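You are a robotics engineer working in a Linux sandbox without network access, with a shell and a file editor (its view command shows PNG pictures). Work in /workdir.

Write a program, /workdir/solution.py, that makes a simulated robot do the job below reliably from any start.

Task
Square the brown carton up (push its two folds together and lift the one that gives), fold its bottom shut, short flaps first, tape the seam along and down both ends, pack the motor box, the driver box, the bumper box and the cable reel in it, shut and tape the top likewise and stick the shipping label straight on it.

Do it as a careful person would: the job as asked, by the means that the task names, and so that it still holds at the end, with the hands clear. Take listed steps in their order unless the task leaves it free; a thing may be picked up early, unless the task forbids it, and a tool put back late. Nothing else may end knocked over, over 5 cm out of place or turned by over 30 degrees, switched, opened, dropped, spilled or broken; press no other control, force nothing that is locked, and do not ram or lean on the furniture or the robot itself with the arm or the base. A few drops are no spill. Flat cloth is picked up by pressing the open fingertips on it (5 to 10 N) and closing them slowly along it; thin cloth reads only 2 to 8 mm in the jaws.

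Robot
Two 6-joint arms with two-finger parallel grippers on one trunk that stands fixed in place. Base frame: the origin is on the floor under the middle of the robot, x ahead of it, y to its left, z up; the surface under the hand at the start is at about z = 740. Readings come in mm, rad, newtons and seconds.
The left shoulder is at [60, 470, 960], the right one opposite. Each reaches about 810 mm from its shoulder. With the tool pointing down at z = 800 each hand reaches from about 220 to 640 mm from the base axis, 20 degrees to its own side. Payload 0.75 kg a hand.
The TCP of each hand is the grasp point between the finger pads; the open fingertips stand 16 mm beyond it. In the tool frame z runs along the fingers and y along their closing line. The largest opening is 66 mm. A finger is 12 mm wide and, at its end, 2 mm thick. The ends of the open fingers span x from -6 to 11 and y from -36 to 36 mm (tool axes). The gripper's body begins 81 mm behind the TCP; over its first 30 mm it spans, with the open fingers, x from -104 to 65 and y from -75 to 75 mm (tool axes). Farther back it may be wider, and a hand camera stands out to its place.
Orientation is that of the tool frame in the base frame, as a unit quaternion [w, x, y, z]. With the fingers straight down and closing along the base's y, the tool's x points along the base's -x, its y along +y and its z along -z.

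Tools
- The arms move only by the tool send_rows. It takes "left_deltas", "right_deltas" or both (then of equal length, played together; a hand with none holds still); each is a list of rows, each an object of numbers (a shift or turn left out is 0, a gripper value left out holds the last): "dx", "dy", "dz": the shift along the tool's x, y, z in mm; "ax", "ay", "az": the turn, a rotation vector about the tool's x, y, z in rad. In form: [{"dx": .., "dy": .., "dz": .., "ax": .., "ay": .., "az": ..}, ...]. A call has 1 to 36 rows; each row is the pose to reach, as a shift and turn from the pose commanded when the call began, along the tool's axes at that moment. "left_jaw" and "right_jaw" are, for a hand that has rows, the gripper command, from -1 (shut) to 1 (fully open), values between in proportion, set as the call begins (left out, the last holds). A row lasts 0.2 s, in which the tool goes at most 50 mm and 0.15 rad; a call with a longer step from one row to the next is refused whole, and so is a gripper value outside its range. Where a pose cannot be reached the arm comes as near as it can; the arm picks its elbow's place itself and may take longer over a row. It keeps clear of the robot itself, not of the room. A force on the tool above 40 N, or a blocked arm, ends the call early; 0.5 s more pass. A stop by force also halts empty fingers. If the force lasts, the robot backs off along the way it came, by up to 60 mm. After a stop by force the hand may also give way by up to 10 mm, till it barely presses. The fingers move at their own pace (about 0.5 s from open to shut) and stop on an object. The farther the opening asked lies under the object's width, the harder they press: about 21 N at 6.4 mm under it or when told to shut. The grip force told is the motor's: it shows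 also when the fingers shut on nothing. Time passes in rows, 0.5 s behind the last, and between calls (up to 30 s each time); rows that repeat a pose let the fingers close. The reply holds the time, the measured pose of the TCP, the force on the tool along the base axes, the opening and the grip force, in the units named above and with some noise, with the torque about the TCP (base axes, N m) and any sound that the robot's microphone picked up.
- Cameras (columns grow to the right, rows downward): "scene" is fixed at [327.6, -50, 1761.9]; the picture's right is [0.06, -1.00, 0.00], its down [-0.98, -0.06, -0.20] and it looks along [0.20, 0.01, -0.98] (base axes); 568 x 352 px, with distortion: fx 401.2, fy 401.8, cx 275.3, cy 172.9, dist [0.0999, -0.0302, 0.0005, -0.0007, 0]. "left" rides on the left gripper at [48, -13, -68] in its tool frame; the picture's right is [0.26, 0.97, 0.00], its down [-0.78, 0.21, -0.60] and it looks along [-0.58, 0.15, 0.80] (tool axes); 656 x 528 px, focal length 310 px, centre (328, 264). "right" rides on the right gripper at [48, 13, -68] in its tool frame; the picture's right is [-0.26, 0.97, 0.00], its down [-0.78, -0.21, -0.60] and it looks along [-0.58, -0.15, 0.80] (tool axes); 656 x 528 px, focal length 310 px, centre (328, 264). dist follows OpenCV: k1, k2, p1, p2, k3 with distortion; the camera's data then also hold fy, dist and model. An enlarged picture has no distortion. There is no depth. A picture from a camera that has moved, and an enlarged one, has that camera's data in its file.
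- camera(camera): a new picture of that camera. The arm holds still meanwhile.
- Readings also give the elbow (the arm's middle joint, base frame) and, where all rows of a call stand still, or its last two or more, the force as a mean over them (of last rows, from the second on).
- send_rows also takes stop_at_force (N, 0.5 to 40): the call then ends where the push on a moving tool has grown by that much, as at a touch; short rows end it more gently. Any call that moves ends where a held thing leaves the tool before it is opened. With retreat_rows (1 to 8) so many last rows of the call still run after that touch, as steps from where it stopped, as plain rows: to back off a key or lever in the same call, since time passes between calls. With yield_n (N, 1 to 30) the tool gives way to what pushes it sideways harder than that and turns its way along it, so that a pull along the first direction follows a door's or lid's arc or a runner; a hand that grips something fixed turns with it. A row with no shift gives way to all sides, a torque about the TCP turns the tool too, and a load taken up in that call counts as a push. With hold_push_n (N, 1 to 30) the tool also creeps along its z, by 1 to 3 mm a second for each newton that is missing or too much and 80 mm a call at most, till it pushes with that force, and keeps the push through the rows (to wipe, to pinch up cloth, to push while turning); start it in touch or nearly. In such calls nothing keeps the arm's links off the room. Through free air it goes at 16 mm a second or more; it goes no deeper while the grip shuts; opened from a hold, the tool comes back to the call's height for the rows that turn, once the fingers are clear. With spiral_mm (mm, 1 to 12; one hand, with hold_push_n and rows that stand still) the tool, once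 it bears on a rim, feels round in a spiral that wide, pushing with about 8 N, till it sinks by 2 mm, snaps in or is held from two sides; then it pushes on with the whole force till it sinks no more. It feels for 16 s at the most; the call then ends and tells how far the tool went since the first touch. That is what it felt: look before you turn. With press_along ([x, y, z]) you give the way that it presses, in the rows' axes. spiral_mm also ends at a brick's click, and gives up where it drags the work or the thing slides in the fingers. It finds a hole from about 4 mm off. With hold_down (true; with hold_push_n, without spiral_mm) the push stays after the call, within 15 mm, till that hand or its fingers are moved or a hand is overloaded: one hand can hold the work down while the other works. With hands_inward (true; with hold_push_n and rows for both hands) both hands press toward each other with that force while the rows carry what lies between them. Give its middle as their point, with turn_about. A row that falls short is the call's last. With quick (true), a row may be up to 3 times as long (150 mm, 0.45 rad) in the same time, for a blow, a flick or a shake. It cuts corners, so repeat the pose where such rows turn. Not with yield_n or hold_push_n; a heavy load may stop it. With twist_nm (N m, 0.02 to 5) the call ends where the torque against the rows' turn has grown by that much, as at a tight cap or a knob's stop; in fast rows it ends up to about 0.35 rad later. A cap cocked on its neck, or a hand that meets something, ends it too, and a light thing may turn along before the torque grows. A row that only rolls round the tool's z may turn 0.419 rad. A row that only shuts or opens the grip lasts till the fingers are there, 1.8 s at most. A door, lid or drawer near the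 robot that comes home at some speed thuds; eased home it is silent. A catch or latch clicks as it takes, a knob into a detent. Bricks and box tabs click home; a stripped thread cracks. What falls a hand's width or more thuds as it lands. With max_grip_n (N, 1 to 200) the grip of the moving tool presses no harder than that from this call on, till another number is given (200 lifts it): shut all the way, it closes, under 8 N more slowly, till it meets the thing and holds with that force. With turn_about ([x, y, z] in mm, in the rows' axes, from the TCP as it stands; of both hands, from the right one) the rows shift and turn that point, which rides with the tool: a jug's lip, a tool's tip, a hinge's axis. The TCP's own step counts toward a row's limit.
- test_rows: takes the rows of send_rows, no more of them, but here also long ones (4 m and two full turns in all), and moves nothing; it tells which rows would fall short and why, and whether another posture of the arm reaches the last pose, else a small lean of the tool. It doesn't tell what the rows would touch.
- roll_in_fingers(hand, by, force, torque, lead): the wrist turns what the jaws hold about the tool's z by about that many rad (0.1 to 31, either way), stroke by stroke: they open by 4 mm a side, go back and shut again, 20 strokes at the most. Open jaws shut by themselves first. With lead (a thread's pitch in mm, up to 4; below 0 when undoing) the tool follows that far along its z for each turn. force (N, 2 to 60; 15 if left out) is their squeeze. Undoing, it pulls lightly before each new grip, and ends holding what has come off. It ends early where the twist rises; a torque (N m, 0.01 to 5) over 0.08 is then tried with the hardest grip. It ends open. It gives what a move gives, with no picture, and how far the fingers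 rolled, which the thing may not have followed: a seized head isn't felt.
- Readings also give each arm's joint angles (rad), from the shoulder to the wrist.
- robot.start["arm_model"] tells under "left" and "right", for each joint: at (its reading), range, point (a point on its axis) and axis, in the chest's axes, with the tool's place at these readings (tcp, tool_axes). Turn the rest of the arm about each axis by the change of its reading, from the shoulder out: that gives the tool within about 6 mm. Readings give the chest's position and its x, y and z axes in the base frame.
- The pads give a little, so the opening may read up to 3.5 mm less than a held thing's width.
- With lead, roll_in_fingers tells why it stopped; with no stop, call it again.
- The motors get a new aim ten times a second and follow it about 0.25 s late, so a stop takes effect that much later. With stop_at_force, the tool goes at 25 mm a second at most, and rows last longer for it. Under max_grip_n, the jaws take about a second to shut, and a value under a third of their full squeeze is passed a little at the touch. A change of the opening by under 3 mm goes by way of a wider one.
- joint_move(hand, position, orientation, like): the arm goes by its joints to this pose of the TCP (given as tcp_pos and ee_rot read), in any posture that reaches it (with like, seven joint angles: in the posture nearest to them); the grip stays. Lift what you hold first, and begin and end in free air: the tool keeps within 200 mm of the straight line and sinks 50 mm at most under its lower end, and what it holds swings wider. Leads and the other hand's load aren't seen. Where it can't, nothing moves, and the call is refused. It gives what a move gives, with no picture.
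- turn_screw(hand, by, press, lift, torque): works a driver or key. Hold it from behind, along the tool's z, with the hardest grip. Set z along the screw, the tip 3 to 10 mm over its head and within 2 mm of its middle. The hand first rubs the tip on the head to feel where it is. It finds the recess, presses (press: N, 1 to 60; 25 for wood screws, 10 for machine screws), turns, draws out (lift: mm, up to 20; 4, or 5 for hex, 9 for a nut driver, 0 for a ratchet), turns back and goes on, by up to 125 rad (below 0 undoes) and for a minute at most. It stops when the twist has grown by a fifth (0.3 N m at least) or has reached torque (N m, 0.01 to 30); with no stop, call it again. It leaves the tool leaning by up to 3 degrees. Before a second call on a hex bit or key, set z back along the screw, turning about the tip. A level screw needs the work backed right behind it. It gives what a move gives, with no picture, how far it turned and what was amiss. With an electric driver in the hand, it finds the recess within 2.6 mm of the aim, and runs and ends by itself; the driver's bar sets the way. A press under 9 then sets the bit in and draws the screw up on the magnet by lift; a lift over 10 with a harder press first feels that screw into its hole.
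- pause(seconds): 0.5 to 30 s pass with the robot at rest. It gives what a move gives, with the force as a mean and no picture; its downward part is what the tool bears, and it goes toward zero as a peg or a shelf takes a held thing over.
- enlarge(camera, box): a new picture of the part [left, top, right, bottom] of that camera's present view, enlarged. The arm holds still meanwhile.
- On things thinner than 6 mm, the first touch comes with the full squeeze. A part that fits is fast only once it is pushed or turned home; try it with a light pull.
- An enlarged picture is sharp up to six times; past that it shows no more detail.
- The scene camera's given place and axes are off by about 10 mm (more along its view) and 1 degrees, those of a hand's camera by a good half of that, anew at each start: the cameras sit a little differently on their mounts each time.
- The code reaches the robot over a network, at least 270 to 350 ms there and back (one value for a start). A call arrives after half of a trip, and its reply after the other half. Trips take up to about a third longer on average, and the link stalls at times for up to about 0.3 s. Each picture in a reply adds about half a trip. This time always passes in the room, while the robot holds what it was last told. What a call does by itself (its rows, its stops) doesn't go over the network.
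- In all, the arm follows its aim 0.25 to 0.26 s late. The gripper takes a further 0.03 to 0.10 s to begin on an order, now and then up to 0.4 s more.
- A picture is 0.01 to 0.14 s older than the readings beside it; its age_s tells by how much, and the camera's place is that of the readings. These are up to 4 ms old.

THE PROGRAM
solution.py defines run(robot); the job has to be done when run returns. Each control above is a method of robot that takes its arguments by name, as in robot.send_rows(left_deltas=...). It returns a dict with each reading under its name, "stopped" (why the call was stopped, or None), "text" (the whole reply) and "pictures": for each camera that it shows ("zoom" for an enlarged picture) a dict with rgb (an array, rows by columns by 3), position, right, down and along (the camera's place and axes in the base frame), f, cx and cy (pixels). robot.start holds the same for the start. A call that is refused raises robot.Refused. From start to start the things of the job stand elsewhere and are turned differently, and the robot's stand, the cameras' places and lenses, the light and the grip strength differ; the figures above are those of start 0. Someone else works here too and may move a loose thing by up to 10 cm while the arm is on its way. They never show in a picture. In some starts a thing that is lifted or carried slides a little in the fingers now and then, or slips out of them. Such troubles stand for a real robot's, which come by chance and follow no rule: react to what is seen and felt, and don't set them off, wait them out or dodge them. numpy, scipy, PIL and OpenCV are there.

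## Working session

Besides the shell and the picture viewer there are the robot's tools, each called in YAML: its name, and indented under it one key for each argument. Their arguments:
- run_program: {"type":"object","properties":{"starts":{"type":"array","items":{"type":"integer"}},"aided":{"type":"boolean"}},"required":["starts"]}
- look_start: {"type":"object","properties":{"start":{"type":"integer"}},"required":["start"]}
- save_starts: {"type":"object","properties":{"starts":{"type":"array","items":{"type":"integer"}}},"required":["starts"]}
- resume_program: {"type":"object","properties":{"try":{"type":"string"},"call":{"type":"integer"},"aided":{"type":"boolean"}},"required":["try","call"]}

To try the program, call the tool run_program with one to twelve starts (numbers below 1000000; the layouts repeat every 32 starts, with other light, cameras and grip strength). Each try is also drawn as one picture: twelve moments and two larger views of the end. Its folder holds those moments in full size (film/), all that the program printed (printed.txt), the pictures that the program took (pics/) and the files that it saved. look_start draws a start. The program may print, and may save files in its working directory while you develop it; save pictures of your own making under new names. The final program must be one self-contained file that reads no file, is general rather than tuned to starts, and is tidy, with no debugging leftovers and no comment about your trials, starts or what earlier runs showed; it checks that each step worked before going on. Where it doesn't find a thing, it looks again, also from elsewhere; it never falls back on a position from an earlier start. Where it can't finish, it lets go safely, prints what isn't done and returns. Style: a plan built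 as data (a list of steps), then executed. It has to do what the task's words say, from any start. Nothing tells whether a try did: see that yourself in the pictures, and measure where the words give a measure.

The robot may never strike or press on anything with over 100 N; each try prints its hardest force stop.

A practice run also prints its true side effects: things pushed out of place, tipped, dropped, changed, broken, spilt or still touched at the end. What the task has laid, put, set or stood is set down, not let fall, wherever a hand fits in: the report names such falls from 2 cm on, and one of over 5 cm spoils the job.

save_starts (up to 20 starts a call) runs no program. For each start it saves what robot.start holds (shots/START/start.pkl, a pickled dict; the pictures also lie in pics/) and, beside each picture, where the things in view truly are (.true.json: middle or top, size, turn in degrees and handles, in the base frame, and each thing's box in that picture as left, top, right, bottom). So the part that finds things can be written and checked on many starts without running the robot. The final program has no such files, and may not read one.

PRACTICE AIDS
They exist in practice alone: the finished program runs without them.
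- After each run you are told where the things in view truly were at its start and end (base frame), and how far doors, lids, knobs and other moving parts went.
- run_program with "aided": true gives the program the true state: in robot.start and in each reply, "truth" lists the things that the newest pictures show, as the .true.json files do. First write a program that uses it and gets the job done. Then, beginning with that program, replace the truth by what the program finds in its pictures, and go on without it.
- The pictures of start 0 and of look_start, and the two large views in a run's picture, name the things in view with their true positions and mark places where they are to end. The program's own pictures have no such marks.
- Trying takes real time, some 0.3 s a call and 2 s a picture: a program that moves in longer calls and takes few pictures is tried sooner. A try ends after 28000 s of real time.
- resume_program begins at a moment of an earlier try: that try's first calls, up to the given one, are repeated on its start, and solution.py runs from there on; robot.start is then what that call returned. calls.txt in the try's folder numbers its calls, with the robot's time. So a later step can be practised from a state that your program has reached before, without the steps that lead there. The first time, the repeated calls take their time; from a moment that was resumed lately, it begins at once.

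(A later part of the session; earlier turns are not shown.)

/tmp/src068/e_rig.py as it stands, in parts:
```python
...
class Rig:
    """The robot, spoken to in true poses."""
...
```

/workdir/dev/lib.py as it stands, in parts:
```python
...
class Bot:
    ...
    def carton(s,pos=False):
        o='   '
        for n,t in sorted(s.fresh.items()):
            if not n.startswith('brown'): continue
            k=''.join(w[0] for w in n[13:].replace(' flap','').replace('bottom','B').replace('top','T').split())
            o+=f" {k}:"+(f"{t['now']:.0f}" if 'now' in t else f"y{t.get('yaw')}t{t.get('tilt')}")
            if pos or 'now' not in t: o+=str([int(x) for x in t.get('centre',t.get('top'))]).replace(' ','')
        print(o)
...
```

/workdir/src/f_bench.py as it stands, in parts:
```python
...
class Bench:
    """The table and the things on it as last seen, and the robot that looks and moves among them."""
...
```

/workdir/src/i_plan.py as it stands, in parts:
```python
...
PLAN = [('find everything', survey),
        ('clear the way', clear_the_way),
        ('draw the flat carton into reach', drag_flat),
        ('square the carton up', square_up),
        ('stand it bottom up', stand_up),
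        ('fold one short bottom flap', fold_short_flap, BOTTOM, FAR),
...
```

```bash
cd /workdir; sed -n 1,330p src/h_*.py
```

```text
# ---------------------------------------------------------------- steps: getting ready

OUTLOOKS = [dict(left=((320, 100, 1060), 90), right=((310, -400, 950), 60)),  # the hands' cameras: places and spins
            dict(left=((440, 150, 980), 30), right=((300, -270, 1020), 45)),
            dict(left=((300, 30, 1090), -60), right=((440, -420, 1020), -30)),
            dict(left=((520, 180, 980), -120), right=((400, -390, 1020), -135)),
            dict(left=((310, 200, 990), -75), right=((320, -80, 960), -15))]


def take_stock(bench, whole):
    """Find roughly where everything is."""
    motor, reel = bench.goods['motor box'], bench.goods['cable reel']
    bench.things, bench.leaflet.form = [], vec(120)
    for thing in (bench.carton, bench.leaflet, bench.feeder, bench.gun, *bench.goods.values()):
        spot(whole, thing, 700, thing.yaws, bench.solids(), bench.table)
        if thing is bench.leaflet:
            thing.form = vec(270)
            refine(thing, [whole])
        if thing is reel:  # only their edges tell these two white things apart
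            both = bench.rig.close_up(np.array([motor.middle, reel.middle]), 80)
            bench.recognise(motor, both, 15, motor.yaws, [(motor.place, motor.form), (raised(reel.place, 2), motor.form)])
            spot(whole, reel, 700, reel.yaws, bench.solids(), bench.table)
        bench.things.append(thing)


def survey(bench):
    """Find everything, and from many views of it the errors of the arms and the cameras."""
    rig, left, right = bench.rig, bench.arms['left'], bench.arms['right']
    bench.park()
    whole = rig.view('scene')
    bare = bench.find_table(whole)
    take_stock(bench, whole)
    outlooks = [{hand: bench.arms[hand].looking(eye, (440, -190, TABLE), spin) for hand, (eye, spin) in outlook.items()}
                for outlook in OUTLOOKS]
    outlooks.append(dict(left=left.looking(bench.feeder.middle + (-200, 60, 180), bench.feeder.middle - 60 * X),
                         right=right.looking(bench.gun.middle + (-90, -20, 230), bench.gun.middle)))
    views = []
    for outlook in outlooks:
        bench.go(**outlook, rest=1)
        views += [rig.view(hand) for hand in HANDS]
    for hand in HANDS:
        rig.table_tones[hand] = brighter_half(np.vstack([view.tones_at(bare) for view in views if view.camera == hand]))
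    views = [bench.close_up(bench.carton), *map(rig.develop, views)]
    refine(bench.carton, views[:1], others=bench.solids(bench.carton))
    calibrate(rig, [(view, bench.carton) for view in views[:-2]], ((70, True), (35, True), (12, True), (5, False), (3, False)))
    refine(bench.leaflet, [rig.develop(whole)])
    bench.park()
    bench.things, others = bench.things[:2], bench.things[2:]
    for thing in others:
        bench.find(thing)
        bench.things.append(thing)
        views.append(bench.last_view)
    sightings = [(view, thing) for view in map(rig.develop, views) for thing in bench.things
                 if len(outline(view, thing.solids(), [])[0]) > 10]
    support = calibrate(rig, sightings, ((8, False), (5, False), (3, False)))
    expect(np.median(support) > 0.7, 'the pictures do not agree with one another')
    bench.find_table(whole)
    bench.spots = {work: best_spot(bench, *WORK[work]) for work in WORK}


def turns(good):
    """The turns about the vertical after which one of the goods looks the same to the fingers."""
    step = 20 if good.shape is reel_shape else 90 if good.form[0] < OPEN - 10 else 180
    return [flat_pose(0, 0, 0, turn) for turn in range(0, 360, step)]


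def best_grip(bench, hand, good, tilts, depth, solids):
    """The grip on one of the goods that leaves the hand most room among these solids, and that room."""
    options = [(turn @ good_grip(good, tilt, depth), 15 - abs(tilt) / 10) for turn in turns(good) for tilt in tilts]
    rooms = [min(enough, bench.ease(hand, [raised(good.place @ grip, up) for up in (0, 12, 35, 60)], OPEN, solids))
             for grip, enough in options]
    return options[np.argmax(rooms)][0], max(rooms)


def packing_grip(bench, good):
    """The same for the grip that it is packed with, once the carton stands by."""
    carton = block((-117, 117), (-82, 82), (0, 174), bench.spots['pack'])
    return best_grip(bench, 'left', good, [PACKING_TILT], PACKING_DEPTH, [carton, *bench.solids(good, bench.carton)])


def pick(bench, hand, good, grip):
    rig, arm = bench.rig, bench.arms[hand]
    bench.go(**{hand: raised(good.place @ grip, 60), hand + '_jaw': 1}, rest=1)
    bench.confirm(good, hand)
    rig.move(**{hand: [raised(good.place @ grip, 35), good.place @ grip]}, speed=60)
    rig.jaws(**{hand: 0}, rest=3)
    expect(40 < rig.width(hand) < 58, f'the fingers have missed the {good.name}')
    arm.hold(good, grip, 0.8)
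    bench.homes[good.name] = good.place
    rig.move(**{hand: raised(arm.goal, 30)}, speed=80)


def put(bench, hand, places):
    """Lower what the hand holds through these places, let go of it and rise again."""
    rig, arm = bench.rig, bench.arms[hand]
    good, way = arm.thing, [place @ arm.grip for place in places]
    rig.move(**{hand: way}, speed=70, turn=20, rest=1)
    expect(not rig.lost(hand), f'the {good.name} has slipped out of the fingers')
    good.place = places[-1]
    arm.hold(None)
    rig.jaws(**{hand: rig.width(hand) + 14})
    rig.move(**{hand: way[-2::-1]}, speed=110)


def set_down(bench, hand, place):
    bench.go(**{hand: raised(place @ bench.arms[hand].grip, 50)}, rest=1)
    bench.check_hold(hand)
    put(bench, hand, [raised(place, 50), place])


def handy(bench, good, kept_free, room):
    return clearance(kept_free, good.solids()) > 12 + room and packing_grip(bench, good)[1] > room


def draw_near(bench, good):
    """Draw one of the goods toward the robot under a fingertip, which reaches farther than a grip."""
    def merit(hand, way):
        swept = np.vstack([cloud(good.solids()) + point - way[0] for point in way[1:]])
        room = min(bench.ease(hand, [pressing(bench.arms[hand], point) for point in way], 0, others), clearance(swept, others))
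        return min(room + 8, 20 - norm(way[-1] - bench.arms[hand].shoulder) / 100, bench.footing(swept))

    rig, others, top = bench.rig, bench.solids(good), good.middle + good.form[2] / 2 * Z
    ways = [np.linspace(top, top + 90 * lean(azimuth, 90), 4) for azimuth in range(120, 241, 15)]
    hand, way = max(itertools.product(HANDS, ways), key=lambda option: merit(*option))
    if merit(hand, way) < 0:
        return False
    poses, press = [pressing(bench.arms[hand], point) for point in way], {hand: -3.5 * Z}
    bench.go(**{hand: raised(poses[0], 40), hand + '_jaw': -1}, rest=1)
    rig.move(**{hand: raised(poses[0], 8)}, speed=60)
    rig.move(**{hand: raised(poses[0], 3)}, speed=8, push=press)
    rig.move(**{hand: [raised(target, 3) for target in poses]}, speed=40, push=press, rest=1)
    rig.move(**{hand: raised(poses[-1], 40)}, speed=60)
    good.place = pose(way[-1] - way[0]) @ good.place
    return True


def set_aside(bench, good, kept_free):
    """Move one of the goods toward the left arm: to a handy place, or else at least nearer."""
    others, shoulder, trial = bench.solids(good), bench.arms['left'].shoulder, copy(good)
    for hand in HANDS:
        grip, room = best_grip(bench, hand, good, (0, 15, -15, 28, -28, 40, -40, 48), min(good.form[2] - 8, 22), others)
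        if room > 0:
            break
    else:
        return draw_near(bench, good)
    points = [point for point in grid((300, -100), (700, 480), 20, good.middle[2]).reshape(-1, 3)
              if bench.footing(point) > 50 and clearance(point[None], others) > 60
              and (hand == 'left' or norm(point - shoulder) < norm(good.middle - shoulder) - 30)]
    for point in sorted(points, key=lambda point: norm(point - shoulder)):
        for turn in (0, 180, 45, -45, 135, -135, 90, -90):
            place = trial.place = flat_pose(*point, heading(point - shoulder) + turn)
            if (bench.ease(hand, [raised(place @ grip, up) for up in (0, 12, 35, 50)], OPEN, others) > 5
                    and (hand == 'right' or handy(bench, trial, kept_free, 10))):
                pick(bench, hand, good, grip)
                set_down(bench, hand, place)
                return True
    return False


def clear_the_way(bench):
    """Move those of the goods aside that lie where the carton or the hands are going to be."""
    halfway = best_halfway(bench)
    needs = [needs_to_drag(bench, halfway)] + [WORK[work][0](bench, spot) for work, spot in bench.spots.items()]
    kept_free = np.vstack([points for need in needs for points in (need.points, hand_points(bench, need))])
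    kept_free = kept_free[kept_free[:, 2] < TABLE + 70]
    for _ in range(3 * len(bench.goods)):
        in_the_way = [good for good in bench.goods.values() if not handy(bench, good, kept_free, 3)]
        for good in sorted(in_the_way, key=lambda good: norm(good.middle - bench.arms['left'].shoulder)):
            bench.find(good)
            if set_aside(bench, good, kept_free):
                bench.park()
                bench.find(good)
                break
        else:
            break
    expect(all(clearance(kept_free, good.solids()) > 0 for good in bench.goods.values()), 'goods are left in the way')


# ---------------------------------------------------------------- steps: the carton

def best_halfway(bench):
    middle = between(flat_frame(bench.carton) @ pose(-75 * Y), bench.spots['square'] @ pose(-75 * Y), 0.5) @ pose(75 * Y)
    return best_spot(bench, needs_to_drag, (*middle[:2, 3], heading(middle[:, 0])))


def both(pairs):
    """From a list of poses for both hands to a list for each."""
    return {hand: [pair[hand] for pair in pairs] for hand in HANDS}


def find_lying(bench, angles):
    """Find the carton on its side, and how far its walls stand."""
    flat = flat_frame(bench.carton)
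    bench.find(bench.carton, [(flat @ lying(walls), vec(walls, *[0] * 8)) for walls in angles])
    return flat_frame(bench.carton), bench.carton.form[0]


def drag_flat(bench):
    """Draw the flat carton, under a fingertip of either hand, to where both can work on it."""
    rig, carton, spot = bench.rig, bench.carton, bench.spots['square']
    flat, _ = find_lying(bench, [2])
    for _ in range(3):
        halfway, press = best_halfway(bench), dict(left=-4 * Z, right=-4 * Z)
        way = [between(a, b, t) for a, b in ((flat, halfway), (halfway, spot)) for t in np.linspace(0.2, 1, 5)]
        bench.approach(**dragging(bench.arms, flat, 30), left_jaw=-1, right_jaw=-1)
        rig.move(**dragging(bench.arms, flat, 4), speed=60)
        rig.move(**dragging(bench.arms, flat, 0), speed=8, push=press)
        rig.move(**both([dragging(bench.arms, place, 0) for place in way]), speed=50, push=press, rest=1)
        rig.move(**dragging(bench.arms, spot, 40), speed=60)
        carton.place = spot @ lying(2)
        flat, _ = find_lying(bench, [2])
        if near(flat, spot, 18, 5):
            return
    raise Trouble('the flat carton does not come along')


def square_up(bench):
    """One hand holds the lower layer while the other pushes the free fold toward it, lifts it and creases the walls."""
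    def height(hand, target):
        return rig.where(hand)[2, 3] - (flat @ target)[2, 3]

    rig = bench.rig
    flat, walls = find_lying(bench, (2, 30, 55, 80))
    if walls < 15 and not near(flat, bench.spots['square'], 25, 7):
        drag_flat(bench)
        flat = flat_frame(bench.carton)
    down = [flat @ lifting(-124 - 150 * cos(angle), 10 + 150 * sin(angle)) for angle in np.linspace(walls, 0, 4)]
    bench.approach(left=flat @ pinning(-137, 40), right=raised(down[0], 25), left_jaw=-1, right_jaw=1)
    rig.move(left=flat @ pinning(-137, 10), right=down, speed=70)
    rig.move(left=flat @ pinning(-137, 0), right=flat @ lifting(-274, 2), speed=20, push=dict(left=-4 * Z, right=-2 * Z))
    pin, lift = raised(flat, height('left', pinning(0, 0))), raised(flat, height('right', lifting(0, 0)))
    rig.move(left=[pin @ pinning(x, 5) for x in (-137, -130)], right=[lift @ lifting(y, 4) for y in (-274, -270)], speed=20)
    rig.move(left=pin @ pinning(-116, 5.2 - max(0, rig.lag('left')[2])), speed=20)
    rig.move(left=pin @ pinning(-116, 4), speed=4, push=dict(left=-6 * Z))
    expect(2 < height('left', pinning(0, 0)) - (pin - flat)[2, 3] < 6.3, 'the fingers have missed the lower flap')
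    inward = flat[:3, 1]
    rig.move(left=pin @ pinning(-116, 4), right=lift @ swinging(2), speed=20, push=dict(left=-14 * Z, right=3 * inward))
    rig.move(right=[lift @ swinging(angle) for angle in range(6, 91, 7)], speed=60, push=dict(right=3 * inward))
    rig.move(right=[lift @ swinging(angle) for angle in (99, 108, 116)], speed=60, push=dict(right=2 * inward - 3 * Z))
    rig.move(left=[pin @ pinning(-122, 9), pin @ pinning(-145, 40)], speed=40)
    rig.move(right=[lift @ swinging(angle) for angle in (123, 130, 137)], speed=50, push=dict(right=-4 * Z))
    rig.call('pause', seconds=10)
    rig.move(right=[lift @ swinging(angle) for angle in range(130, 94, -7)] + [raised(lift @ swinging(80), 30)], speed=70)
    expect(abs(find_lying(bench, (90, 70, 45, 2))[1] - 90) < 8, 'the carton does not stay square')


def find_square(bench, *rolls):
    """Find the squared carton. It may stand top up (0) or bottom up (180), or lie on a long wall (90, -90)."""
    carton = bench.carton
    under = flat_pose(*carton.middle[:2], TABLE, heading(carton.place[:, 0]))
    bench.find(carton, [(under @ pose({0: 50, 90: 79, 180: 124}[abs(roll)] * Z, rot(X, roll)), vec(walls, *carton.form[1:]))
                        for roll in rolls for walls in (88, 92)])


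def stands(bench, end, work):
    return near(top_frame(bench.carton.place), top_frame(standing(bench.spots[work], end)), 20, 7)


def stand_up(bench):
    """Take the open carton by a flap and stand it, bottom up, where it is to be shut."""
    rig, carton = bench.rig, bench.carton
    find_square(bench, *((180, 90) if carton.place[2, 2] < -0.5 else (90, 180)))
    if stands(bench, -1, 'shut'):
        return
    way = list(tipping(carton.place, bench.spots['shut']))
    bench.approach(left=bench.arms['left'].rest, right=backed(pinching(way[0]), 50), right_jaw=0)
    rig.move(right=pinching(way[0]), speed=70)
    rig.jaws(right=0, rest=3)
    expect(1.2 < rig.width('right') < 6, 'the fingers have missed the flap')
    rig.move(right=list(map(pinching, way)), speed=100, rest=1)
    rig.jaws(right=30)
    rig.move(right=backed(pinching(way[-1]), 50))
    carton.place = way[-1]
    find_square(bench, 180, 90)
    expect(stands(bench, -1, 'shut'), 'the carton does not stand on its spot')


def carry(bench, way, force):
    """Hold the carton between two fingertips, and lead their axle through these places, each with a roll of the right hand."""
    rig, (last, roll) = bench.rig, way[0]
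    bench.approach(**pivoting(raised(last, 20), 22, roll), left_jaw=-1, right_jaw=-1)
    rig.move(**both([pivoting(last, 12, roll), pivoting(last, 1, roll)]), speed=40)
    for goal, roll in way:
        for t in np.linspace(0, 1, 2 + int(gap(last, goal)[1] / 10))[1:]:
            axle = between(last, goal, t)
            squeeze = dict(left=force * axle[:3, 0], right=-force * axle[:3, 0])
            rig.move(**pivoting(axle, 0, roll), speed=50, turn=20, rest=3 * (goal is last), push=squeeze)
        last = goal
    rig.move(**pivoting(last, 1, roll), speed=2, rest=1)
    rig.move(**pivoting(raised(last, 10), 25, roll), speed=50)


def ease_of_carrying(bench, way):
    poses = both([pivoting(axle, out, roll) for axle, roll in way for out in (0, 20)])
    return min(bench.ease(hand, poses[hand], 0, bench.solids(bench.carton)) for hand in HANDS)


def slide(bench, spot, end):
    """The fingertips take the end walls in the middle, or as far beside it as reach asks."""
    under = pose((*bench.carton.middle[:2], TABLE), top_frame(bench.carton.place)[:3, :3])
    ways = [[(place @ pose((0, y, z)), 55) for place in (under, spot)]
            for y in (0, -15, 15, -30, 30, -45, 45, -60, 60) for z in ((80,) if end > 0 else (94, 120))]
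    carry(bench, max(ways, key=lambda way: min(2, ease_of_carrying(bench, way))), 6 + 2 * end)


def way_over(bench, spot):
    """Lifted near its top, the carton swings round by its own weight; then it is rolled down over its edge."""
    place, level = bench.carton.place, top_frame(bench.carton.place)[:3, :3]
    side = np.sign(place[:3, 1] @ (Z - level[:, 1]))
    off, onward = -24 * place[2, 2], side * np.sign(place[:3, 0] @ level[:, 0])
    first, edge = pose(apply(place, (0, off * side, 37)), level), -79 * onward * Y
    arc = [spot @ pose(edge + rot(X, onward * angle) @ (0, onward * (79 + off), 86)) for angle in (45, 36, 27, 18, 9, 0)]
    return [(first, 72), (pose((*first[:2, 3], TABLE + 150), level) @ pose(-20 * Y), 55),
            *((axle, 15) for axle in (raised(arc[0], 16), *arc))]


def shift(bench, work, end):
    """Stand the carton on the spot for some work, with its top (1) or its bottom (-1) up."""
    def arrived(spot, end, *rolls):
        carton.place = standing(spot, end)
        bench.park()
        find_square(bench, 90 - 90 * end, *rolls)

    carton, spot = bench.carton, bench.spots[work]
    find_square(bench, *([90 - 90 * end] if carton.place[2, 2] * end > 0.5 else [180, 90, -90, 0]))
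    if carton.place[2, 2] * end < -0.5 and ease_of_carrying(bench, way_over(bench, spot)[:1]) < -6:
        slide(bench, bench.spots['shut'], -end)
        arrived(bench.spots['shut'], -end)
    if carton.place[2, 2] * end < 0.5:
```

```bash
cd /workdir; sed -n 331,700p src/h_*.py; cat src/i_*.py
```

```text
        carry(bench, way_over(bench, spot), 6)
        arrived(spot, end, -90, 90, 180)
    elif not stands(bench, end, work):
        slide(bench, spot, end)
        arrived(spot, end)
    expect(stands(bench, end, work), 'the carton does not stand on its spot')


def flaps(end, long):
    """Where the angles of the two long or short flaps at one end are in the carton's form."""
    return [3 + 2 * end + long, 5 + 2 * end + long]


def find_folded(bench, which, *likely):
    """Find the carton, with some of its flaps at one of the likely sets of angles."""
    forms = np.tile(bench.carton.form, (len(likely), 1))
    forms[:, which] = likely
    bench.find(bench.carton, [(bench.carton.place, form) for form in forms])


def fold_short_flap(bench, end, side):
    """Fold it in, then crease it against its wall so that it stays down."""
    rig, carton = bench.rig, bench.carton
    if end > 0:
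        shift(bench, 'shut', end)
    else:
        stand_up(bench)
    top = top_frame(carton.place)
    bench.approach(left=bench.arms['left'].rest, right=top @ roofing(side, 0, 40), right_jaw=1)
    rig.move(right=top @ roofing(side, 0, 6), speed=60)
    rig.move(right=top @ roofing(side, 3), speed=10, push=dict(right=-7 * Z))
    rig.move(right=[top @ roofing(side, angle) for angle in range(15, 91, 15)], speed=50, push=dict(right=-6 * Z))
    rig.move(right=top @ creasing(side, 52, -24), speed=45, push=dict(right=-4 * Z))
    expect(rig.lag('right')[2] < 12, 'the fingers have missed the wall')
    rig.move(right=top @ creasing(side, 24, -33), right_jaw=jaw(24), speed=40, rest=6, push=dict(right=-3 * Z))
    rig.call('pause', seconds=9)
    rig.move(right=top @ creasing(side, 45, -25), right_jaw=jaw(50), speed=40)
    rig.move(right=top @ creasing(side, 50, 60), speed=70)
    bench.park('right')
    flap = flaps(end, False)[int(side * carton.place[:3, 0] @ top[:3, 0] < 0)]
    find_folded(bench, flap, 90, 45, 0)
    expect(carton.form[flap] > 72, 'the short flap does not stay down')


def fold_long_flaps(bench, end):
    """Both hands fold theirs at once, so that the carton is not pushed away. They spring back to about 51 degrees."""
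    def folded(expected):
        find_folded(bench, flaps(end, True), (expected, expected), *itertools.product((51, 20), repeat=2))
        return min(carton.form[flaps(end, True)]) > 42

    rig, carton = bench.rig, bench.carton
    done = folded(max(carton.form[flaps(end, True)]))
    shift(bench, 'shut', end)
    if done:
        return
    top = top_frame(carton.place)
    bench.approach(**folding(top, 0, 25, 20), left_jaw=-1, right_jaw=-1)
    rig.move(**folding(top, 0, 10), speed=60)
    for first, last, force in ((0, 25, 7), (25, 48, 10), (48, 70, 10), (70, 90, 8)):
        push = {hand: force * top[:3, :3] @ (0, -arm.side * cos(last - 8), -sin(last - 8)) for hand, arm in bench.arms.items()}
        rig.move(**both([folding(top, angle) for angle in np.linspace(first, last, 4)]), speed=45, push=push)
    rig.call('pause', seconds=5)
    misses = [rig.lag(hand)[2] for hand in HANDS]
    rig.move(**both([folding(top, 70), folding(top, 50), folding(top, 50, 20, 40)]), speed=60)
    bench.park()
    expect(max(misses) < 18 and folded(51), 'the long flaps do not stay folded')


# ---------------------------------------------------------------- steps: taping

def way_to_gun(bench, place):
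    """Poses before, on and over the gun's handle. The hand is twisted and steepened only as far as room asks."""
    twists = [flat_pose(-76, -26, 0, turn) @ pose((76, 26, 0)) for turn in (0, 4, -4, 8, -8, 12, -12, 16, -16)]
    grips = [place @ twist @ gun_grip(droop) for twist in twists for droop in (0, -10, -20, 12)]
    return max(([backed(grip, 80), grip, raised(grip, 120)] for grip in grips),
               key=lambda way: min(2, bench.ease('right', [*way, between(*way[:2], 0.5)], OPEN, bench.solids(bench.gun))))


def drooping(place, down):
    """The hand's way up from the handle of the lying gun, while that stays on its nose and turns in the fingers."""
    handle, tilt = down[:3, 3] - apply(place, (117, 0, -29)), np.degrees(np.arccos(-down[2, 2]))
    return [pose(rot(place[:3, 1], droop) @ handle - handle) @ down for droop in np.linspace(0, 53 - tilt, 6)]


def take_gun(bench):
    """Its handle is raised in a light grip till the end rests against the hand; then it is gripped hard and lifted."""
    rig, gun, arm = bench.rig, bench.gun, bench.arms['right']
    bench.find(gun)
    bench.go(right=way_to_gun(bench, gun.place)[0], right_jaw=1, rest=1)
    bench.confirm(gun, 'right')
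    way = drooping(gun.place, way_to_gun(bench, gun.place)[1])
    rig.move(right=way[0], speed=60)
    rig.jaws(right=0, rest=6, max_grip_n=10)
    expect(17 < rig.width('right') < 27, 'the fingers have missed the handle')
    arm.hold(gun, gun_grip(27), 1.5)
    bench.homes.setdefault(gun.name, gun.place)
    rig.move(right=way, speed=45)
    rig.jaws(right=0, rest=3, max_grip_n=200)
    arm.hold(gun, arm.grip, 3)
    rig.move(right=raised(way[-1], 30), speed=45)
    check_gun(bench)


def check_gun(bench):
    expect(bench.check_hold('right') > 0.5 and near(bench.arms['right'].grip, gun_grip(27), 20, 6), 'the tape gun sits askew')


# The roller's way (x, z, pitch), the push on it (x, z), the speed, and where the left hand holds meanwhile.
STROKES = [([(142, 0, 16), (136, -50, 20)], (0, 0), 60, SEAM_HOLD),
           ([(126, -50, 24)] * 4, (-6, 0), 15, SEAM_HOLD),
           ([(126, -7, 20)], (-6, 0), 20, SEAM_HOLD),
           ([(124, 24, 15), (90, 22, 12)], (0, 0), 30, SEAM_HOLD),
           ([(90, 14, 12)], (-1, -8), 20, SEAM_HOLD),
           ([(20, 14, -5)], (-1, -8), 40, SEAM_HOLD),
           ([(-40, 14, -14)], (1, -7), 40, FLAP_HOLD),
           ([(-100, 14, -25)], (1, -7), 40, FLAP_HOLD),
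           ([(-108, 22, -35), (-134, 16, -48), (-134, -9, -62)], (0, 0), 30, FLAP_HOLD),
           ([(-126, -9, -62)] * 4, (7, 0), 15, FLAP_HOLD),
           ([(-126, -24, -62)], (7, 0), 15, FLAP_HOLD),
           ([(-126, -44, -62)], (7, 0), 15, FLAP_HOLD),
           ([(-134, -48, -62)], (0, 0), 30, FLAP_HOLD),
           ([(-160, -48, -30), (-175, 0, -20), (-175, 50, -15)], (0, 0), 80, FLAP_HOLD)]


def lay_tape(bench, end, aside):
    """Roll tape up the far wall, along the seam and down the near wall, while the left hand holds the flaps shut."""
    rig, carton, arm = bench.rig, bench.carton, bench.arms['right']
    top, hold = top_frame(carton.place), SEAM_HOLD
    bench.approach(left=raised(top @ hold, 70), right=top @ taping(140, 45, 10, -70) @ arm.grip, left_jaw=1)
    rig.move(left=raised(top @ hold, 36), speed=45)
    rig.move(left=raised(top @ hold, 16), speed=25, push=dict(left=-9 * Z))
    rig.move(left=top @ hold, left_jaw=jaw(44), speed=20, push=dict(left=-15 * Z))
    carton.form[flaps(end, True) + flaps(end, False)] = 90
    carton.place = bench.glimpse()
    expect(rig.lag('left')[2] < 9, 'the flaps do not shut')
    check_gun(bench)
    top, arm.contact, trim = top_frame(carton.place), apply(inv(arm.grip), ROLLER), aside
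    for way, (along, down), speed, next_hold in STROKES:
        if next_hold is not hold:
            rig.move(left=[raised(top @ hold, 25), raised(top @ next_hold, 25)], left_jaw=jaw(20), speed=80)
            rig.move(left=top @ next_hold, speed=30, push=dict(left=-12 * Z))
            hold = next_hold
        rig.move(right=[top @ taping(*place, trim) @ arm.grip for place in way], left=top @ hold, speed=speed,
                 push=dict(right=top[:3, :3] @ (along, 0, down), left=top[:3, :3] @ (-along / 2, 0, -14)))
        expect(norm(rig.lag('right')) < 28 and (rig.lag('right')[2] > -12 or not down), 'the roller has left its way')
        trim = np.clip(trim + 0.6 * (aside - apply(inv(top) @ rig.where('right'), arm.contact)[1]), aside - 8, aside + 8)
    arm.contact = np.zeros(3)
    rig.move(left=raised(top @ pose(40 * Y) @ hold, 50), speed=60)
    bench.go(left=bench.arms['left'].rest, right=raised(way_to_gun(bench, bench.homes[bench.gun.name])[1], 150))


def put_gun_back(bench):
    """Set its nose down first, then lower the handle till it lies flat."""
    rig, gun, arm = bench.rig, bench.gun, bench.arms['right']
    home = bench.homes[gun.name]
    back, down, _ = way_to_gun(bench, home)
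    way = drooping(home, down)[::-1]
    bench.go(right=raised(way[0], 55))
    rig.move(right=raised(way[0], 20), speed=60)
    arm.hold(gun, arm.grip, 1.5)
    rig.move(right=way, speed=40, push=dict(right=-3 * Z))
    arm.hold(None)
    rig.move(right=down, right_jaw=1, rest=3)
    rig.move(right=back, speed=90)
    gun.place = home


def check_tape(bench, depth):
    """Either hand looks at its end: the tape must show along the seam and so far down the wall."""
    def viewpoint(hand):
        arm = bench.arms[hand]
        options = [arm.looking(*apply(top, [(-arm.side * x, y, 130), (-arm.side * 100, 0, -5)]), spin)
                   for x in (235, 210) for y in (0, -50, 50, -100) for spin in range(-180, 180, 30)]
        return max(options, key=lambda option: min(25, bench.ease(hand, [option], OPEN, bench.solids())))

    top = top_frame(bench.carton.place)
    bench.go(left=viewpoint('left'), right=viewpoint('right'), left_jaw=1, right_jaw=1, rest=1)
    for hand, arm in bench.arms.items():
        view, carton = bench.rig.view(hand), copy(bench.carton)
        refine(carton, [view], rounds=((30, False), *NEAR_BY))
        line = np.vstack([np.linspace((-6, 0, 2), (104, 0, 2), 30), np.linspace((114, 0, -8), (114, 0, -depth), 30)])
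        lines = [apply(top_frame(carton.place), line * (-arm.side, 1, 1) + y * Y) for y in (-11, 11, -38, 38)]
        warmth = sample(view.tones, view.pixels(np.array(lines))) @ (1, -1, 0)
        expect(np.min(warmth[:2].mean(0) - np.median(warmth[2:])) > 0.16, 'the tape has gaps')


def tape(bench, end):
    """Should the seam have to be gone over again, the roller runs a little to one side or the other."""
    fold_long_flaps(bench, end)
    take_gun(bench)
    lay_tape(bench, end, (5, 10, 0)[bench.passes[end] % 3])
    bench.passes[end] += 1
    put_gun_back(bench)
    find_folded(bench, flaps(end, True), (90, 90), (51, 51))
    check_tape(bench, 50 if bench.passes[end] < 3 else 32)


# ---------------------------------------------------------------- steps: packing

PACKING_TILT, PACKING_DEPTH = 25, 12


def packed(bench, good):
    return np.all(np.abs(apply(inv(bench.carton.place), good.middle)) < (105, 70, 45))


def pack(bench, name, y, floor):
    """Set one of the goods into the carton, at y across it and that high above its bottom."""
    good = bench.goods[name]
    shift(bench, 'pack', 1)
    bench.find(good)
    if not packed(bench, good):
        grip, room = packing_grip(bench, good)
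        if room < 0:
            set_aside(bench, good, cloud(bench.carton.solids()))
            raise Trouble(f'the {name} lay where the left hand could not take it')
        top, turn = top_frame(bench.carton.place), good_grip(good, PACKING_TILT, PACKING_DEPTH) @ inv(grip)
        places = [top @ slot(y, floor + good.form[2] / 2, up) @ turn
                  for up in (185 - floor, 140 - floor, 95 - floor, 1 if floor else 12)]
        bench.park('right')
        pick(bench, 'left', good, grip)
        bench.approach(left=places[0] @ grip)
        bench.check_hold('left')
        put(bench, 'left', places)
        bench.park('left')
        bench.find(good)
        expect(packed(bench, good), f'the {name} is not in the carton')
    bench.things.remove(good)


# ---------------------------------------------------------------- steps: the label

def take_label(bench):
    rig, feeder = bench.rig, bench.feeder
    bench.park('right')
    bench.find(feeder)
    bench.go(left=feeder.place @ pose(-32 * X) @ LABEL_GRIP, left_jaw=jaw(23), rest=1)
    rig.move(left=feeder.place @ LABEL_GRIP, speed=40)
    rig.jaws(left=0, rest=3)
    rig.move(left=[feeder.place @ pose((x, 0, z)) @ LABEL_GRIP for x, z in ((0, 15), (0, 40), (-40, 80))], speed=40)
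    bench.arms['left'].hold(bench.label, pose(-42 * X, rot(Y, -41)) @ pose(42 * X) @ LABEL_GRIP)


def stick_label(bench):
    """Its hanging end lands first. The right hand holds it down while the left one slides out from under it."""
    rig = bench.rig
    bench.find(bench.carton)
    spot = label_spot(bench.carton)
    arc = [spot @ pose((99 - 97 * cos(angle), 0, 97 * sin(angle))) @ LABEL_GRIP for angle in (42, 34, 26, 18, 10, 3)]
    bench.approach(left=raised(arc[0], 25), right=raised(dabbing(spot, [90])[0], 40), right_jaw=jaw(52))
    rig.move(left=arc, speed=25)
    rig.move(right=dabbing(spot, (48, 22, -4))[:-1], speed=70)
    bench.arms['left'].hold(None)
    rig.jaws(left=6)
    rig.move(left=[spot @ pose((x, 0, z), rot(Y, z / 2)) @ LABEL_GRIP for x, z in ((-45, 6), (-65, 40))], speed=30)
    rig.move(right=dabbing(spot, (-4, -26, -48))[4:], speed=70)
    rig.jaws(right=18)
    rig.move(right=dabbing(spot, (-48, -24, 0, 24, 48)), speed=70)
    rig.move(right=raised(bench.arms['right'].goal, 40))


def look_over(bench):
    bench.park()
    bench.find(bench.carton)
    spot = label_spot(bench.carton)
    bench.find(bench.label, [(spot, bench.label.form)])
    expect(near(bench.label.place, spot, 40, 8), 'the label is not straight on the carton')


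# ---------------------------------------------------------------- the plan

BOTTOM, TOP = NEAR, FAR = -1, 1
PLAN = [('find everything', survey),
        ('clear the way', clear_the_way),
        ('draw the flat carton into reach', drag_flat),
        ('square the carton up', square_up),
        ('stand it bottom up', stand_up),
        ('fold one short bottom flap', fold_short_flap, BOTTOM, FAR),
        ('fold the other short bottom flap', fold_short_flap, BOTTOM, NEAR),
        ('fold the long bottom flaps', fold_long_flaps, BOTTOM),
        ('tape the bottom', tape, BOTTOM),
        ('turn the carton over', shift, 'pack', TOP),
        ('pack the motor box', pack, 'motor box', 40, 0),
        ('pack the bumper box', pack, 'bumper box', -33, 0),
        ('pack the driver box', pack, 'driver box', -31, 32),
        ('pack the cable reel', pack, 'cable reel', 40, 38),
        ('fold one short top flap', fold_short_flap, TOP, FAR),
        ('fold the other short top flap', fold_short_flap, TOP, NEAR),
        ('fold the long top flaps', fold_long_flaps, TOP),
        ('tape the top', tape, TOP),
        ('take the label', take_label),
        ('stick the label on', stick_label),
        ('take the hands away and look the carton over', look_over)]
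ATTEMPTS = 5


def withdraw(bench):
    """Take both hands off the work, and put what they hold back where it came from."""
    rig = bench.rig
    for hand, arm in bench.arms.items():
        arm.contact = np.zeros(3)
        if rig.lost(hand):
            home = bench.homes[arm.thing.name]
            arm.thing.place = pose((*arm.goal[:2, 3], home[2, 3]), home[:3, :3])
            arm.hold(None)
        if arm.thing is None:
            rig.jaws(**{hand: rig.width(hand) + 25}, max_grip_n=200)
    rig.move(**{hand: raised(backed(arm.goal, 20), 25) for hand, arm in bench.arms.items()}, speed=60)
    for hand, arm in bench.arms.items():
        if arm.thing is bench.gun:
            put_gun_back(bench)
        elif arm.thing in bench.goods.values():
            set_down(bench, hand, bench.homes[arm.thing.name])
        bench.park(hand)


def attempt(bench, name, step, *arguments):
    try:
        step(bench, *arguments)
        return True
    except (Trouble, bench.rig.robot.Refused) as trouble:
        print(f'Could not {name}: {trouble}')
        return False


def run(robot):
    bench = Bench(Rig(robot))
    for number, step in enumerate(PLAN):
        for _ in range(ATTEMPTS):
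            if attempt(bench, *step):
                break
            attempt(bench, 'withdraw', withdraw) or attempt(bench, 'withdraw', withdraw)
        else:
            print('Not done: ' + '; '.join(name for name, *_ in PLAN[number:]))
            return
    print('Done.')
```

```bash
cd /workdir; cat tools/dry.py; cat dev/stubs.py; cat tools/tape.py; cat tools/walls.py; cat tools/sum.sh
```

```text
# kinematic dry run of the plan: dry.py [layouts]
import sys
exec(open('/workdir/dev/lay.py').read().replace("if __name__=='__main__'","if 0"))
import traceback
def caller():
    for f in traceback.extract_stack()[::-1]:
        if f.filename.endswith(('h_steps.py','i_plan.py')): return f'{f.name}:{f.lineno}'
    return '-'
class Mock:
    class Refused(Exception): pass
    def __getattr__(s,n):
        def f(**k):
            W['t']+=0.35+k.get('seconds',0.5)+0.2*len(k.get('left_deltas') or k.get('right_deltas') or []); W['n']+=1
            r=dict(B.rig.reading,stopped=None,text='',heard=['rip'])
            for h,a in B.arms.items():
                r[h+'_joint angles']=np.insert(a.q_goal,2,0)
                if h+'_jaw' in k: r[h+'_width']=(k[h+'_jaw']+1)*33 or (48 if 'pick' in caller() else 22 if 'take_gun' in caller() else 3 if 'stand_up' in caller() else 0)
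            return r
        return f
def note(kind,v,lim):
    k=(kind,caller())
    if v<lim: N[k]=min(N.get(k,1e9),v)
FINE_BODY={h:cloud(Arm(h).body,12) for h in HANDS}
_cmd=Arm.command
def command(a,q,push):
    if B:
        note(f'jump {a.name[0]}{np.round(q[3:],1)}',-np.abs(q-a.q_goal).max(),-1); note(f'limit {a.name[0]}{np.minimum(q-Q_MIN,Q_MAX-q).argmin()}',np.minimum(q-Q_MIN,Q_MAX-q).min(),.02)
        P=a.swept([a.true_pose(q)],B.rig.width(a.name)); o=B.arms['left' if a.name=='right' else 'right']
        note('plat '+a.name[0],clearance(np.vstack([P,cloud(a.solids(q)[-2:-1],60)]),[PLATFORM]),-8)
        for t in B.things:
            if t is not a.thing and t is not o.thing and norm(t.middle-P.mean(0))<520:
                own=t is B.carton or (t is B.gun and 'gun' in caller()) or (t is B.feeder and 'take_label' in caller()) or (t.name in B.goods and caller()[:3] in('pic','put','dra'))
                Q=apply(a.true_pose(q),FINE_BODY[a.name]) if own else P; S=t.solids(); c=clearance(Q,S)
                if c<3 and not(t is B.carton and caller()[:5] in('fold_','stand','shift','squar','drag_') and not any(f.name=='go' for f in traceback.extract_stack())):
                    j=np.argmin([clearance(Q,[x]) for x in S]); Q=Q[(np.abs(within(S[j],Q))-S[j].half).max(1)<3]; i=np.argmin([clearance(x[None],[S[j]]) for x in Q]); p=apply(inv(a.true_pose(q)),Q[i])
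                    part=[n for n,x in zip(('rail','wrist','cam','back'),a.body) if clearance(p[None],[x])<.1] or ['fing']
                    note(f'{a.name[0]}.{part[0]}-{t.name.split()[-1]}{j}',c,2)
        R.setdefault(a.name,[]).append((P,a.solids(q)))
    return _cmd(a,q,push)
Arm.command=command
_call=Rig.call
def call(r,tool,**k):
    if R:
        n=max(map(len,R.values()))
        for h,a in B.arms.items(): R.setdefault(h,[(a.swept([a.goal],r.width(h)),a.solids(a.q_goal))]*n)
        for (p,s),(p2,s2) in zip(R['left'],R['right']):
            if norm(p.mean(0)-p2.mean(0))<600: note('arms',min(clearance(p,s2),clearance(p2,s)),18)
        R.clear()
    return _call(r,tool,**k)
Rig.call=call
def find(b,t,states=None,**k):
    W['t']+=1
    if states: t.place,t.form=states[0]
Bench.find=find
Bench.approach=lambda b,**k:b.go(**k)
for n in 'confirm check_hold'.split(): setattr(Bench,n,lambda *a,**k:None)
exec(open('/workdir/dev/stubs.py').read())
def expect(c,m):
    if not c and m not in OKAY: note('EXPECT '+m,0,1)
def survey_(b):
    b.park(); b.spots={w:best_spot(b,*WORK[w]) for w in WORK}
PLAN[0]=('survey',survey_)
for s in [int(x) for x in sys.argv[1:]] or range(32):
    B=None; b=bench_of(s); b.rig.robot=Mock(); B=b; N={}; R={}; W=dict(t=0,n=0); picks=0
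    for name,step,*a in PLAN:
        try: step(b,*a)
        except Trouble as e: N[('TROUBLE '+str(e),name+' '+' '.join(f'{f.name}:{f.lineno}' for f in traceback.extract_tb(e.__traceback__) if 'h_steps' in f.filename))]=0
    print(s,f"t={W['t']:.0f} n={W['n']}",[[int(v) for v in (*p[:2,3],heading(p[:,0]))] for p in list(b.spots.values())[1:]],'; '.join(f'{k[0]}@{k[1]} {v:.2g}' for k,v in N.items()),flush=True)
OKAY=()
PLAN[9]=('tape',lay_tape,-1,5); PLAN[20]=('tape',lay_tape,1,5)
PLAN.pop(); Bench.glimpse=lambda b:b.carton.place
Bench.check_hold=lambda *a:1
# tape.py run : strokes of each pass (right lag along,across,up in carton frame; R = rip)
import sys,glob,re,numpy as np
for R in sorted(glob.glob(f'/workdir/runs/{sys.argv[1]}_start*')):
    if sys.argv[2:] and R.split('start')[-1] not in sys.argv[2:]: continue
    on=False; out=''
    for l in open(R+'/log.txt'):
        m=re.search(r'SEEN.* h(-?\d+)',l)
        if m: h=(int(m[1])+60)%180-60; err=re.search(r'ERR (\S+)|$',l)[1]
        if l.startswith('=='): k=int(l.split()[1]); on=False
        if 'HOLD' in l and 'gun' in l and k in (9,20): on=True; n=0; out+=f'\n{R.split("start")[-1]}.{k}'
        elif on and 'HEARD' in l: out+=' '+'R'*l.count('rip')+'S'*l.count('snap')
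        elif on and l.startswith('  ['):
            e=re.search(r'\|r \S+ e(\[.*?\])',l); n+=1
            if 'lay_tape' not in l: on=False; continue
            if not e: continue
            e=eval(e[1]); c,s=np.cos(np.radians(h)),np.sin(np.radians(h)); out+=('' if out[-1] in 'RS' else ' ')+'%d,%d,%d|'%tuple(np.round((c*e[0]+s*e[1],-s*e[0]+c*e[1],e[2])))
        elif 'FAILED' in l and k in (9,20): out+=' FAIL '+l[7:30].strip(); on=False
    if out: print(out[1:].replace('| ','|'))
# walls.py runs... : best rectified view of each end wall after bottom / top taping
exec(open('/workdir/dev/off.py').read())
ims=[]
for r in sys.argv[1:]:
    S=shots(r); M=pickle.load(open(f'/workdir/runs/{r}/marks.pkl','rb')); n={k:pickle.loads(v)['n'] for k,v in M.items()}
    for lo,hi in ((10,11.5),(12,20),(21,99)):
        for side in (1,-1):
            best=(0,np.zeros((220,200,3),np.uint8),0)
            for k,s in enumerate(S):
                if lo not in n or not n[lo]-2<s['n']<=(n.get(11,0)+1 if hi==11.5 else n.get(hi,1e9)): continue
                d=pickle.loads(s['state']); top=top_frame(d['things']['brown carton'][0]); eye=apply(inv(top),s['picture']['position'])-(side*114,0,-40)
                a=side*eye[0]/norm(eye)
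                if a<.03: continue
                b,v=bench_of(s); y,z=np.meshgrid(np.linspace(-50,50,200),np.linspace(6,-104,220)); P=apply(top,np.dstack([0*y+side*114,y,z])); px=v.pixels(P)
                q=norm(px[0,100]-px[-1,100])*(1-sample(v.hidden,px,1).mean())**6
                if q>best[0]: best=(q,np.uint8(np.clip(sample(v.rgb,px,0)*1.6,0,255)),k+1)
            im=best[1].copy(); cv2.putText(im,f'{r[9:]} {lo} {"far" if side>0 else "near"} {best[2]}',(2,12),0,.42,(255,255,255))
            for zz in range(0,-101,-20): cv2.line(im,(0,12-2*zz),(10,12-2*zz),(0,255,0))
            ims.append(im)
sheet(ims,12,130)
#!/bin/bash
# sum.sh RUN : failures of each start of a run
cd /workdir; for R in runs/$1_start*; do echo "--- $R"; awk '/^==/{s=$2; t=$NF; next} /FAILED|STOPPED|TEXT|Traceback|Error|thud/{print "  [" s " " t "] " $0} END{print "  last " s " " t}' $R/log.txt | cut -c1-${W:-170}; done
```

```bash
cd /workdir; cat tools/sub.py; sed -i 's/Arm(h).body/Arm(h,(0,0,0)).body/; s/(.fold_.,.stand.,.shift.,.squar.,.drag_.)/("fold_","stand","carry","squar","drag_")/' tools/dry.py
cat > dev/stubs.py <<'E'
OKAY=('the tape has gaps',)
PLAN.pop(); Bench.glimpse=lambda b:b.carton.place
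Bench.check_hold=lambda *a:1
class FakeView:
    tones=np.zeros((9,9,3))
    def pixels(s,p): return p[...,:2]*0
Rig.view=lambda *a,**k:FakeView()
def refine(*a,**k): return 1
E
sed -i 's/(9,20)/(8,17)/g' tools/tape.py; sed -i 's/((10,11.5),(12,20),(21,99))/((9,9.5),(10,17),(18,99))/; s/n.get(11,0)+1 if hi==11.5/n.get(9,0)+1 if hi==9.5/; s/n\[lo\]-2</n[lo]-4</' tools/walls.py; cat dev/lay.py | head -40; (python3 tools/dry.py 0 3 & python3 tools/dry.py 13 6; wait)
```

```text
def sub(f,a,b):
    import glob
    f=glob.glob(f'/workdir/src/{f}_*.py')[0] if len(f)==1 else f
    s=open(f).read(); assert s.count(a)==1,(f,a,s.count(a)); open(f,'w').write(s.replace(a,b))
def redef(f,name,text):
    """replace a top-level or method def"""
    import glob,re
    f=glob.glob(f'/workdir/src/{f}_*.py')[0] if len(f)==1 else f
    L=open(f).read().split('\n'); i=[k for k,l in enumerate(L) if re.match(r'\s*(def|class) '+name+r'\b',l)]; assert len(i)==1,(name,i)
    i=i[0]; ind=len(L[i])-len(L[i].lstrip()); j=i+1
    while j<len(L) and (not L[j].strip() or len(L[j])-len(L[j].lstrip())>ind): j+=1
    while not L[j-1].strip(): j-=1
    if not text.strip():
        while j<len(L) and not L[j].strip(): j+=1
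    open(f,'w').write('\n'.join(L[:i]+(text.strip('\n').split('\n') if text.strip() else [])+L[j:]))
exec(open('/workdir/dev/off.py').read())
L=pickle.load(open('/workdir/dev/layouts.pkl','rb'))
SZ={'motor box':(52,48,38),'driver box':(72,48,22),'bumper box':(66,46,32),'cable reel':(54,54,34)}
def px(p): p=np.asarray(p); return np.int32(np.column_stack([(520-p[:,1])*.3,(900-p[:,0])*.3])*8)
def canvas(): return np.full((255,400,3),255,np.uint8)
def poly(im,solids,col,fill=True):
    for s in solids:
        h=cv2.convexHull(px(corners(s) if isinstance(s,Solid) else s))
        cv2.fillConvexPoly(im,h,col,cv2.LINE_AA,3) if fill else cv2.polylines(im,[h],True,col,1,cv2.LINE_AA,3)
def base(s,goods=True,flat=True):
    l=L[s]; im=canvas(); t=l['table']
    poly(im,[block((t[0],1000),t[1:],(0,1))],(235,225,190)); poly(im,[block((0,175),(-800,800),(0,1))],(120,120,120)); poly(im,[drum(60,470,20,(0,1)),drum(60,-470,20,(0,1))],(0,0,0))
    poly(im,moved(flat_pose(*l['leaflet'][:2],740,l['leaflet'][2]),leaflet_shape(270)),(180,180,220))
    poly(im,moved(flat_pose(*l['gun'][:2],769,l['gun'][2]),gun_shape()),(220,0,0))
    if flat: poly(im,[block((-124,124),(-260,110),(0,1),flat_pose(*l['flat'][:2],740,l['flat'][2]))],(190,140,90))
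    P=flat_pose(*l['label'][:2],815,l['label'][2]); poly(im,moved(P,feeder_shape()),(40,40,40)); poly(im,moved(P,label_shape()),(200,200,200))
    if goods:
        for n,g in l['goods'].items(): poly(im,moved(flat_pose(*g[:2],750,g[2]),box_shape(*SZ[n])),(0,100,255))
    cv2.putText(im,str(s),(4,20),0,.7,(0,0,0),2); return im
if __name__=='__main__': sheet([base(s) for s in range(32)],5,400)
GUNFIX={8:(547,-396,3),28:(535,-530,5)}
def bench_of(s):
    l=L[s]; b=Bench(Rig(Stub(start(s)))); t=l['table']; b.table=vec(t[0],t[2]-1200),vec(1000,t[2])
    b.leaflet.place=flat_pose(*l['leaflet'][:2],740,l['leaflet'][2]); b.leaflet.form[0]=270
    b.gun.place=flat_pose(*l['gun'][:2],769,l['gun'][2]); b.feeder.place=flat_pose(*l['label'][:2],815.5,l['label'][2])
    b.carton.place=flat_pose(*l['flat'][:2],740,l['flat'][2])@lying(2)
    for n,g in l['goods'].items(): b.goods[n].place=flat_pose(*g[:2],b.goods[n].middle[2],g[2])
    b.things=[b.carton,b.leaflet,b.feeder,b.gun,*b.goods.values()]; return b
for s,g in GUNFIX.items(): L[s]['gun']=g
13 t=839 n=255 [[444, -110, -43], [438, 46, -56]] jump l[-0.9  0.  -0.7]@stick_label:580 -1.1
0 t=881 n=263 [[444, -110, -43], [444, 46, -56]] jump l[-1.   0.1 -0.5]@stick_label:580 -2.1
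3 t=851 n=256 [[444, -110, -43], [402, 10, -62]] l.fing-feeder0@set_down:107 0.29
6 t=963 n=288 [[444, -122, -42], [360, -32, -70]] 
```

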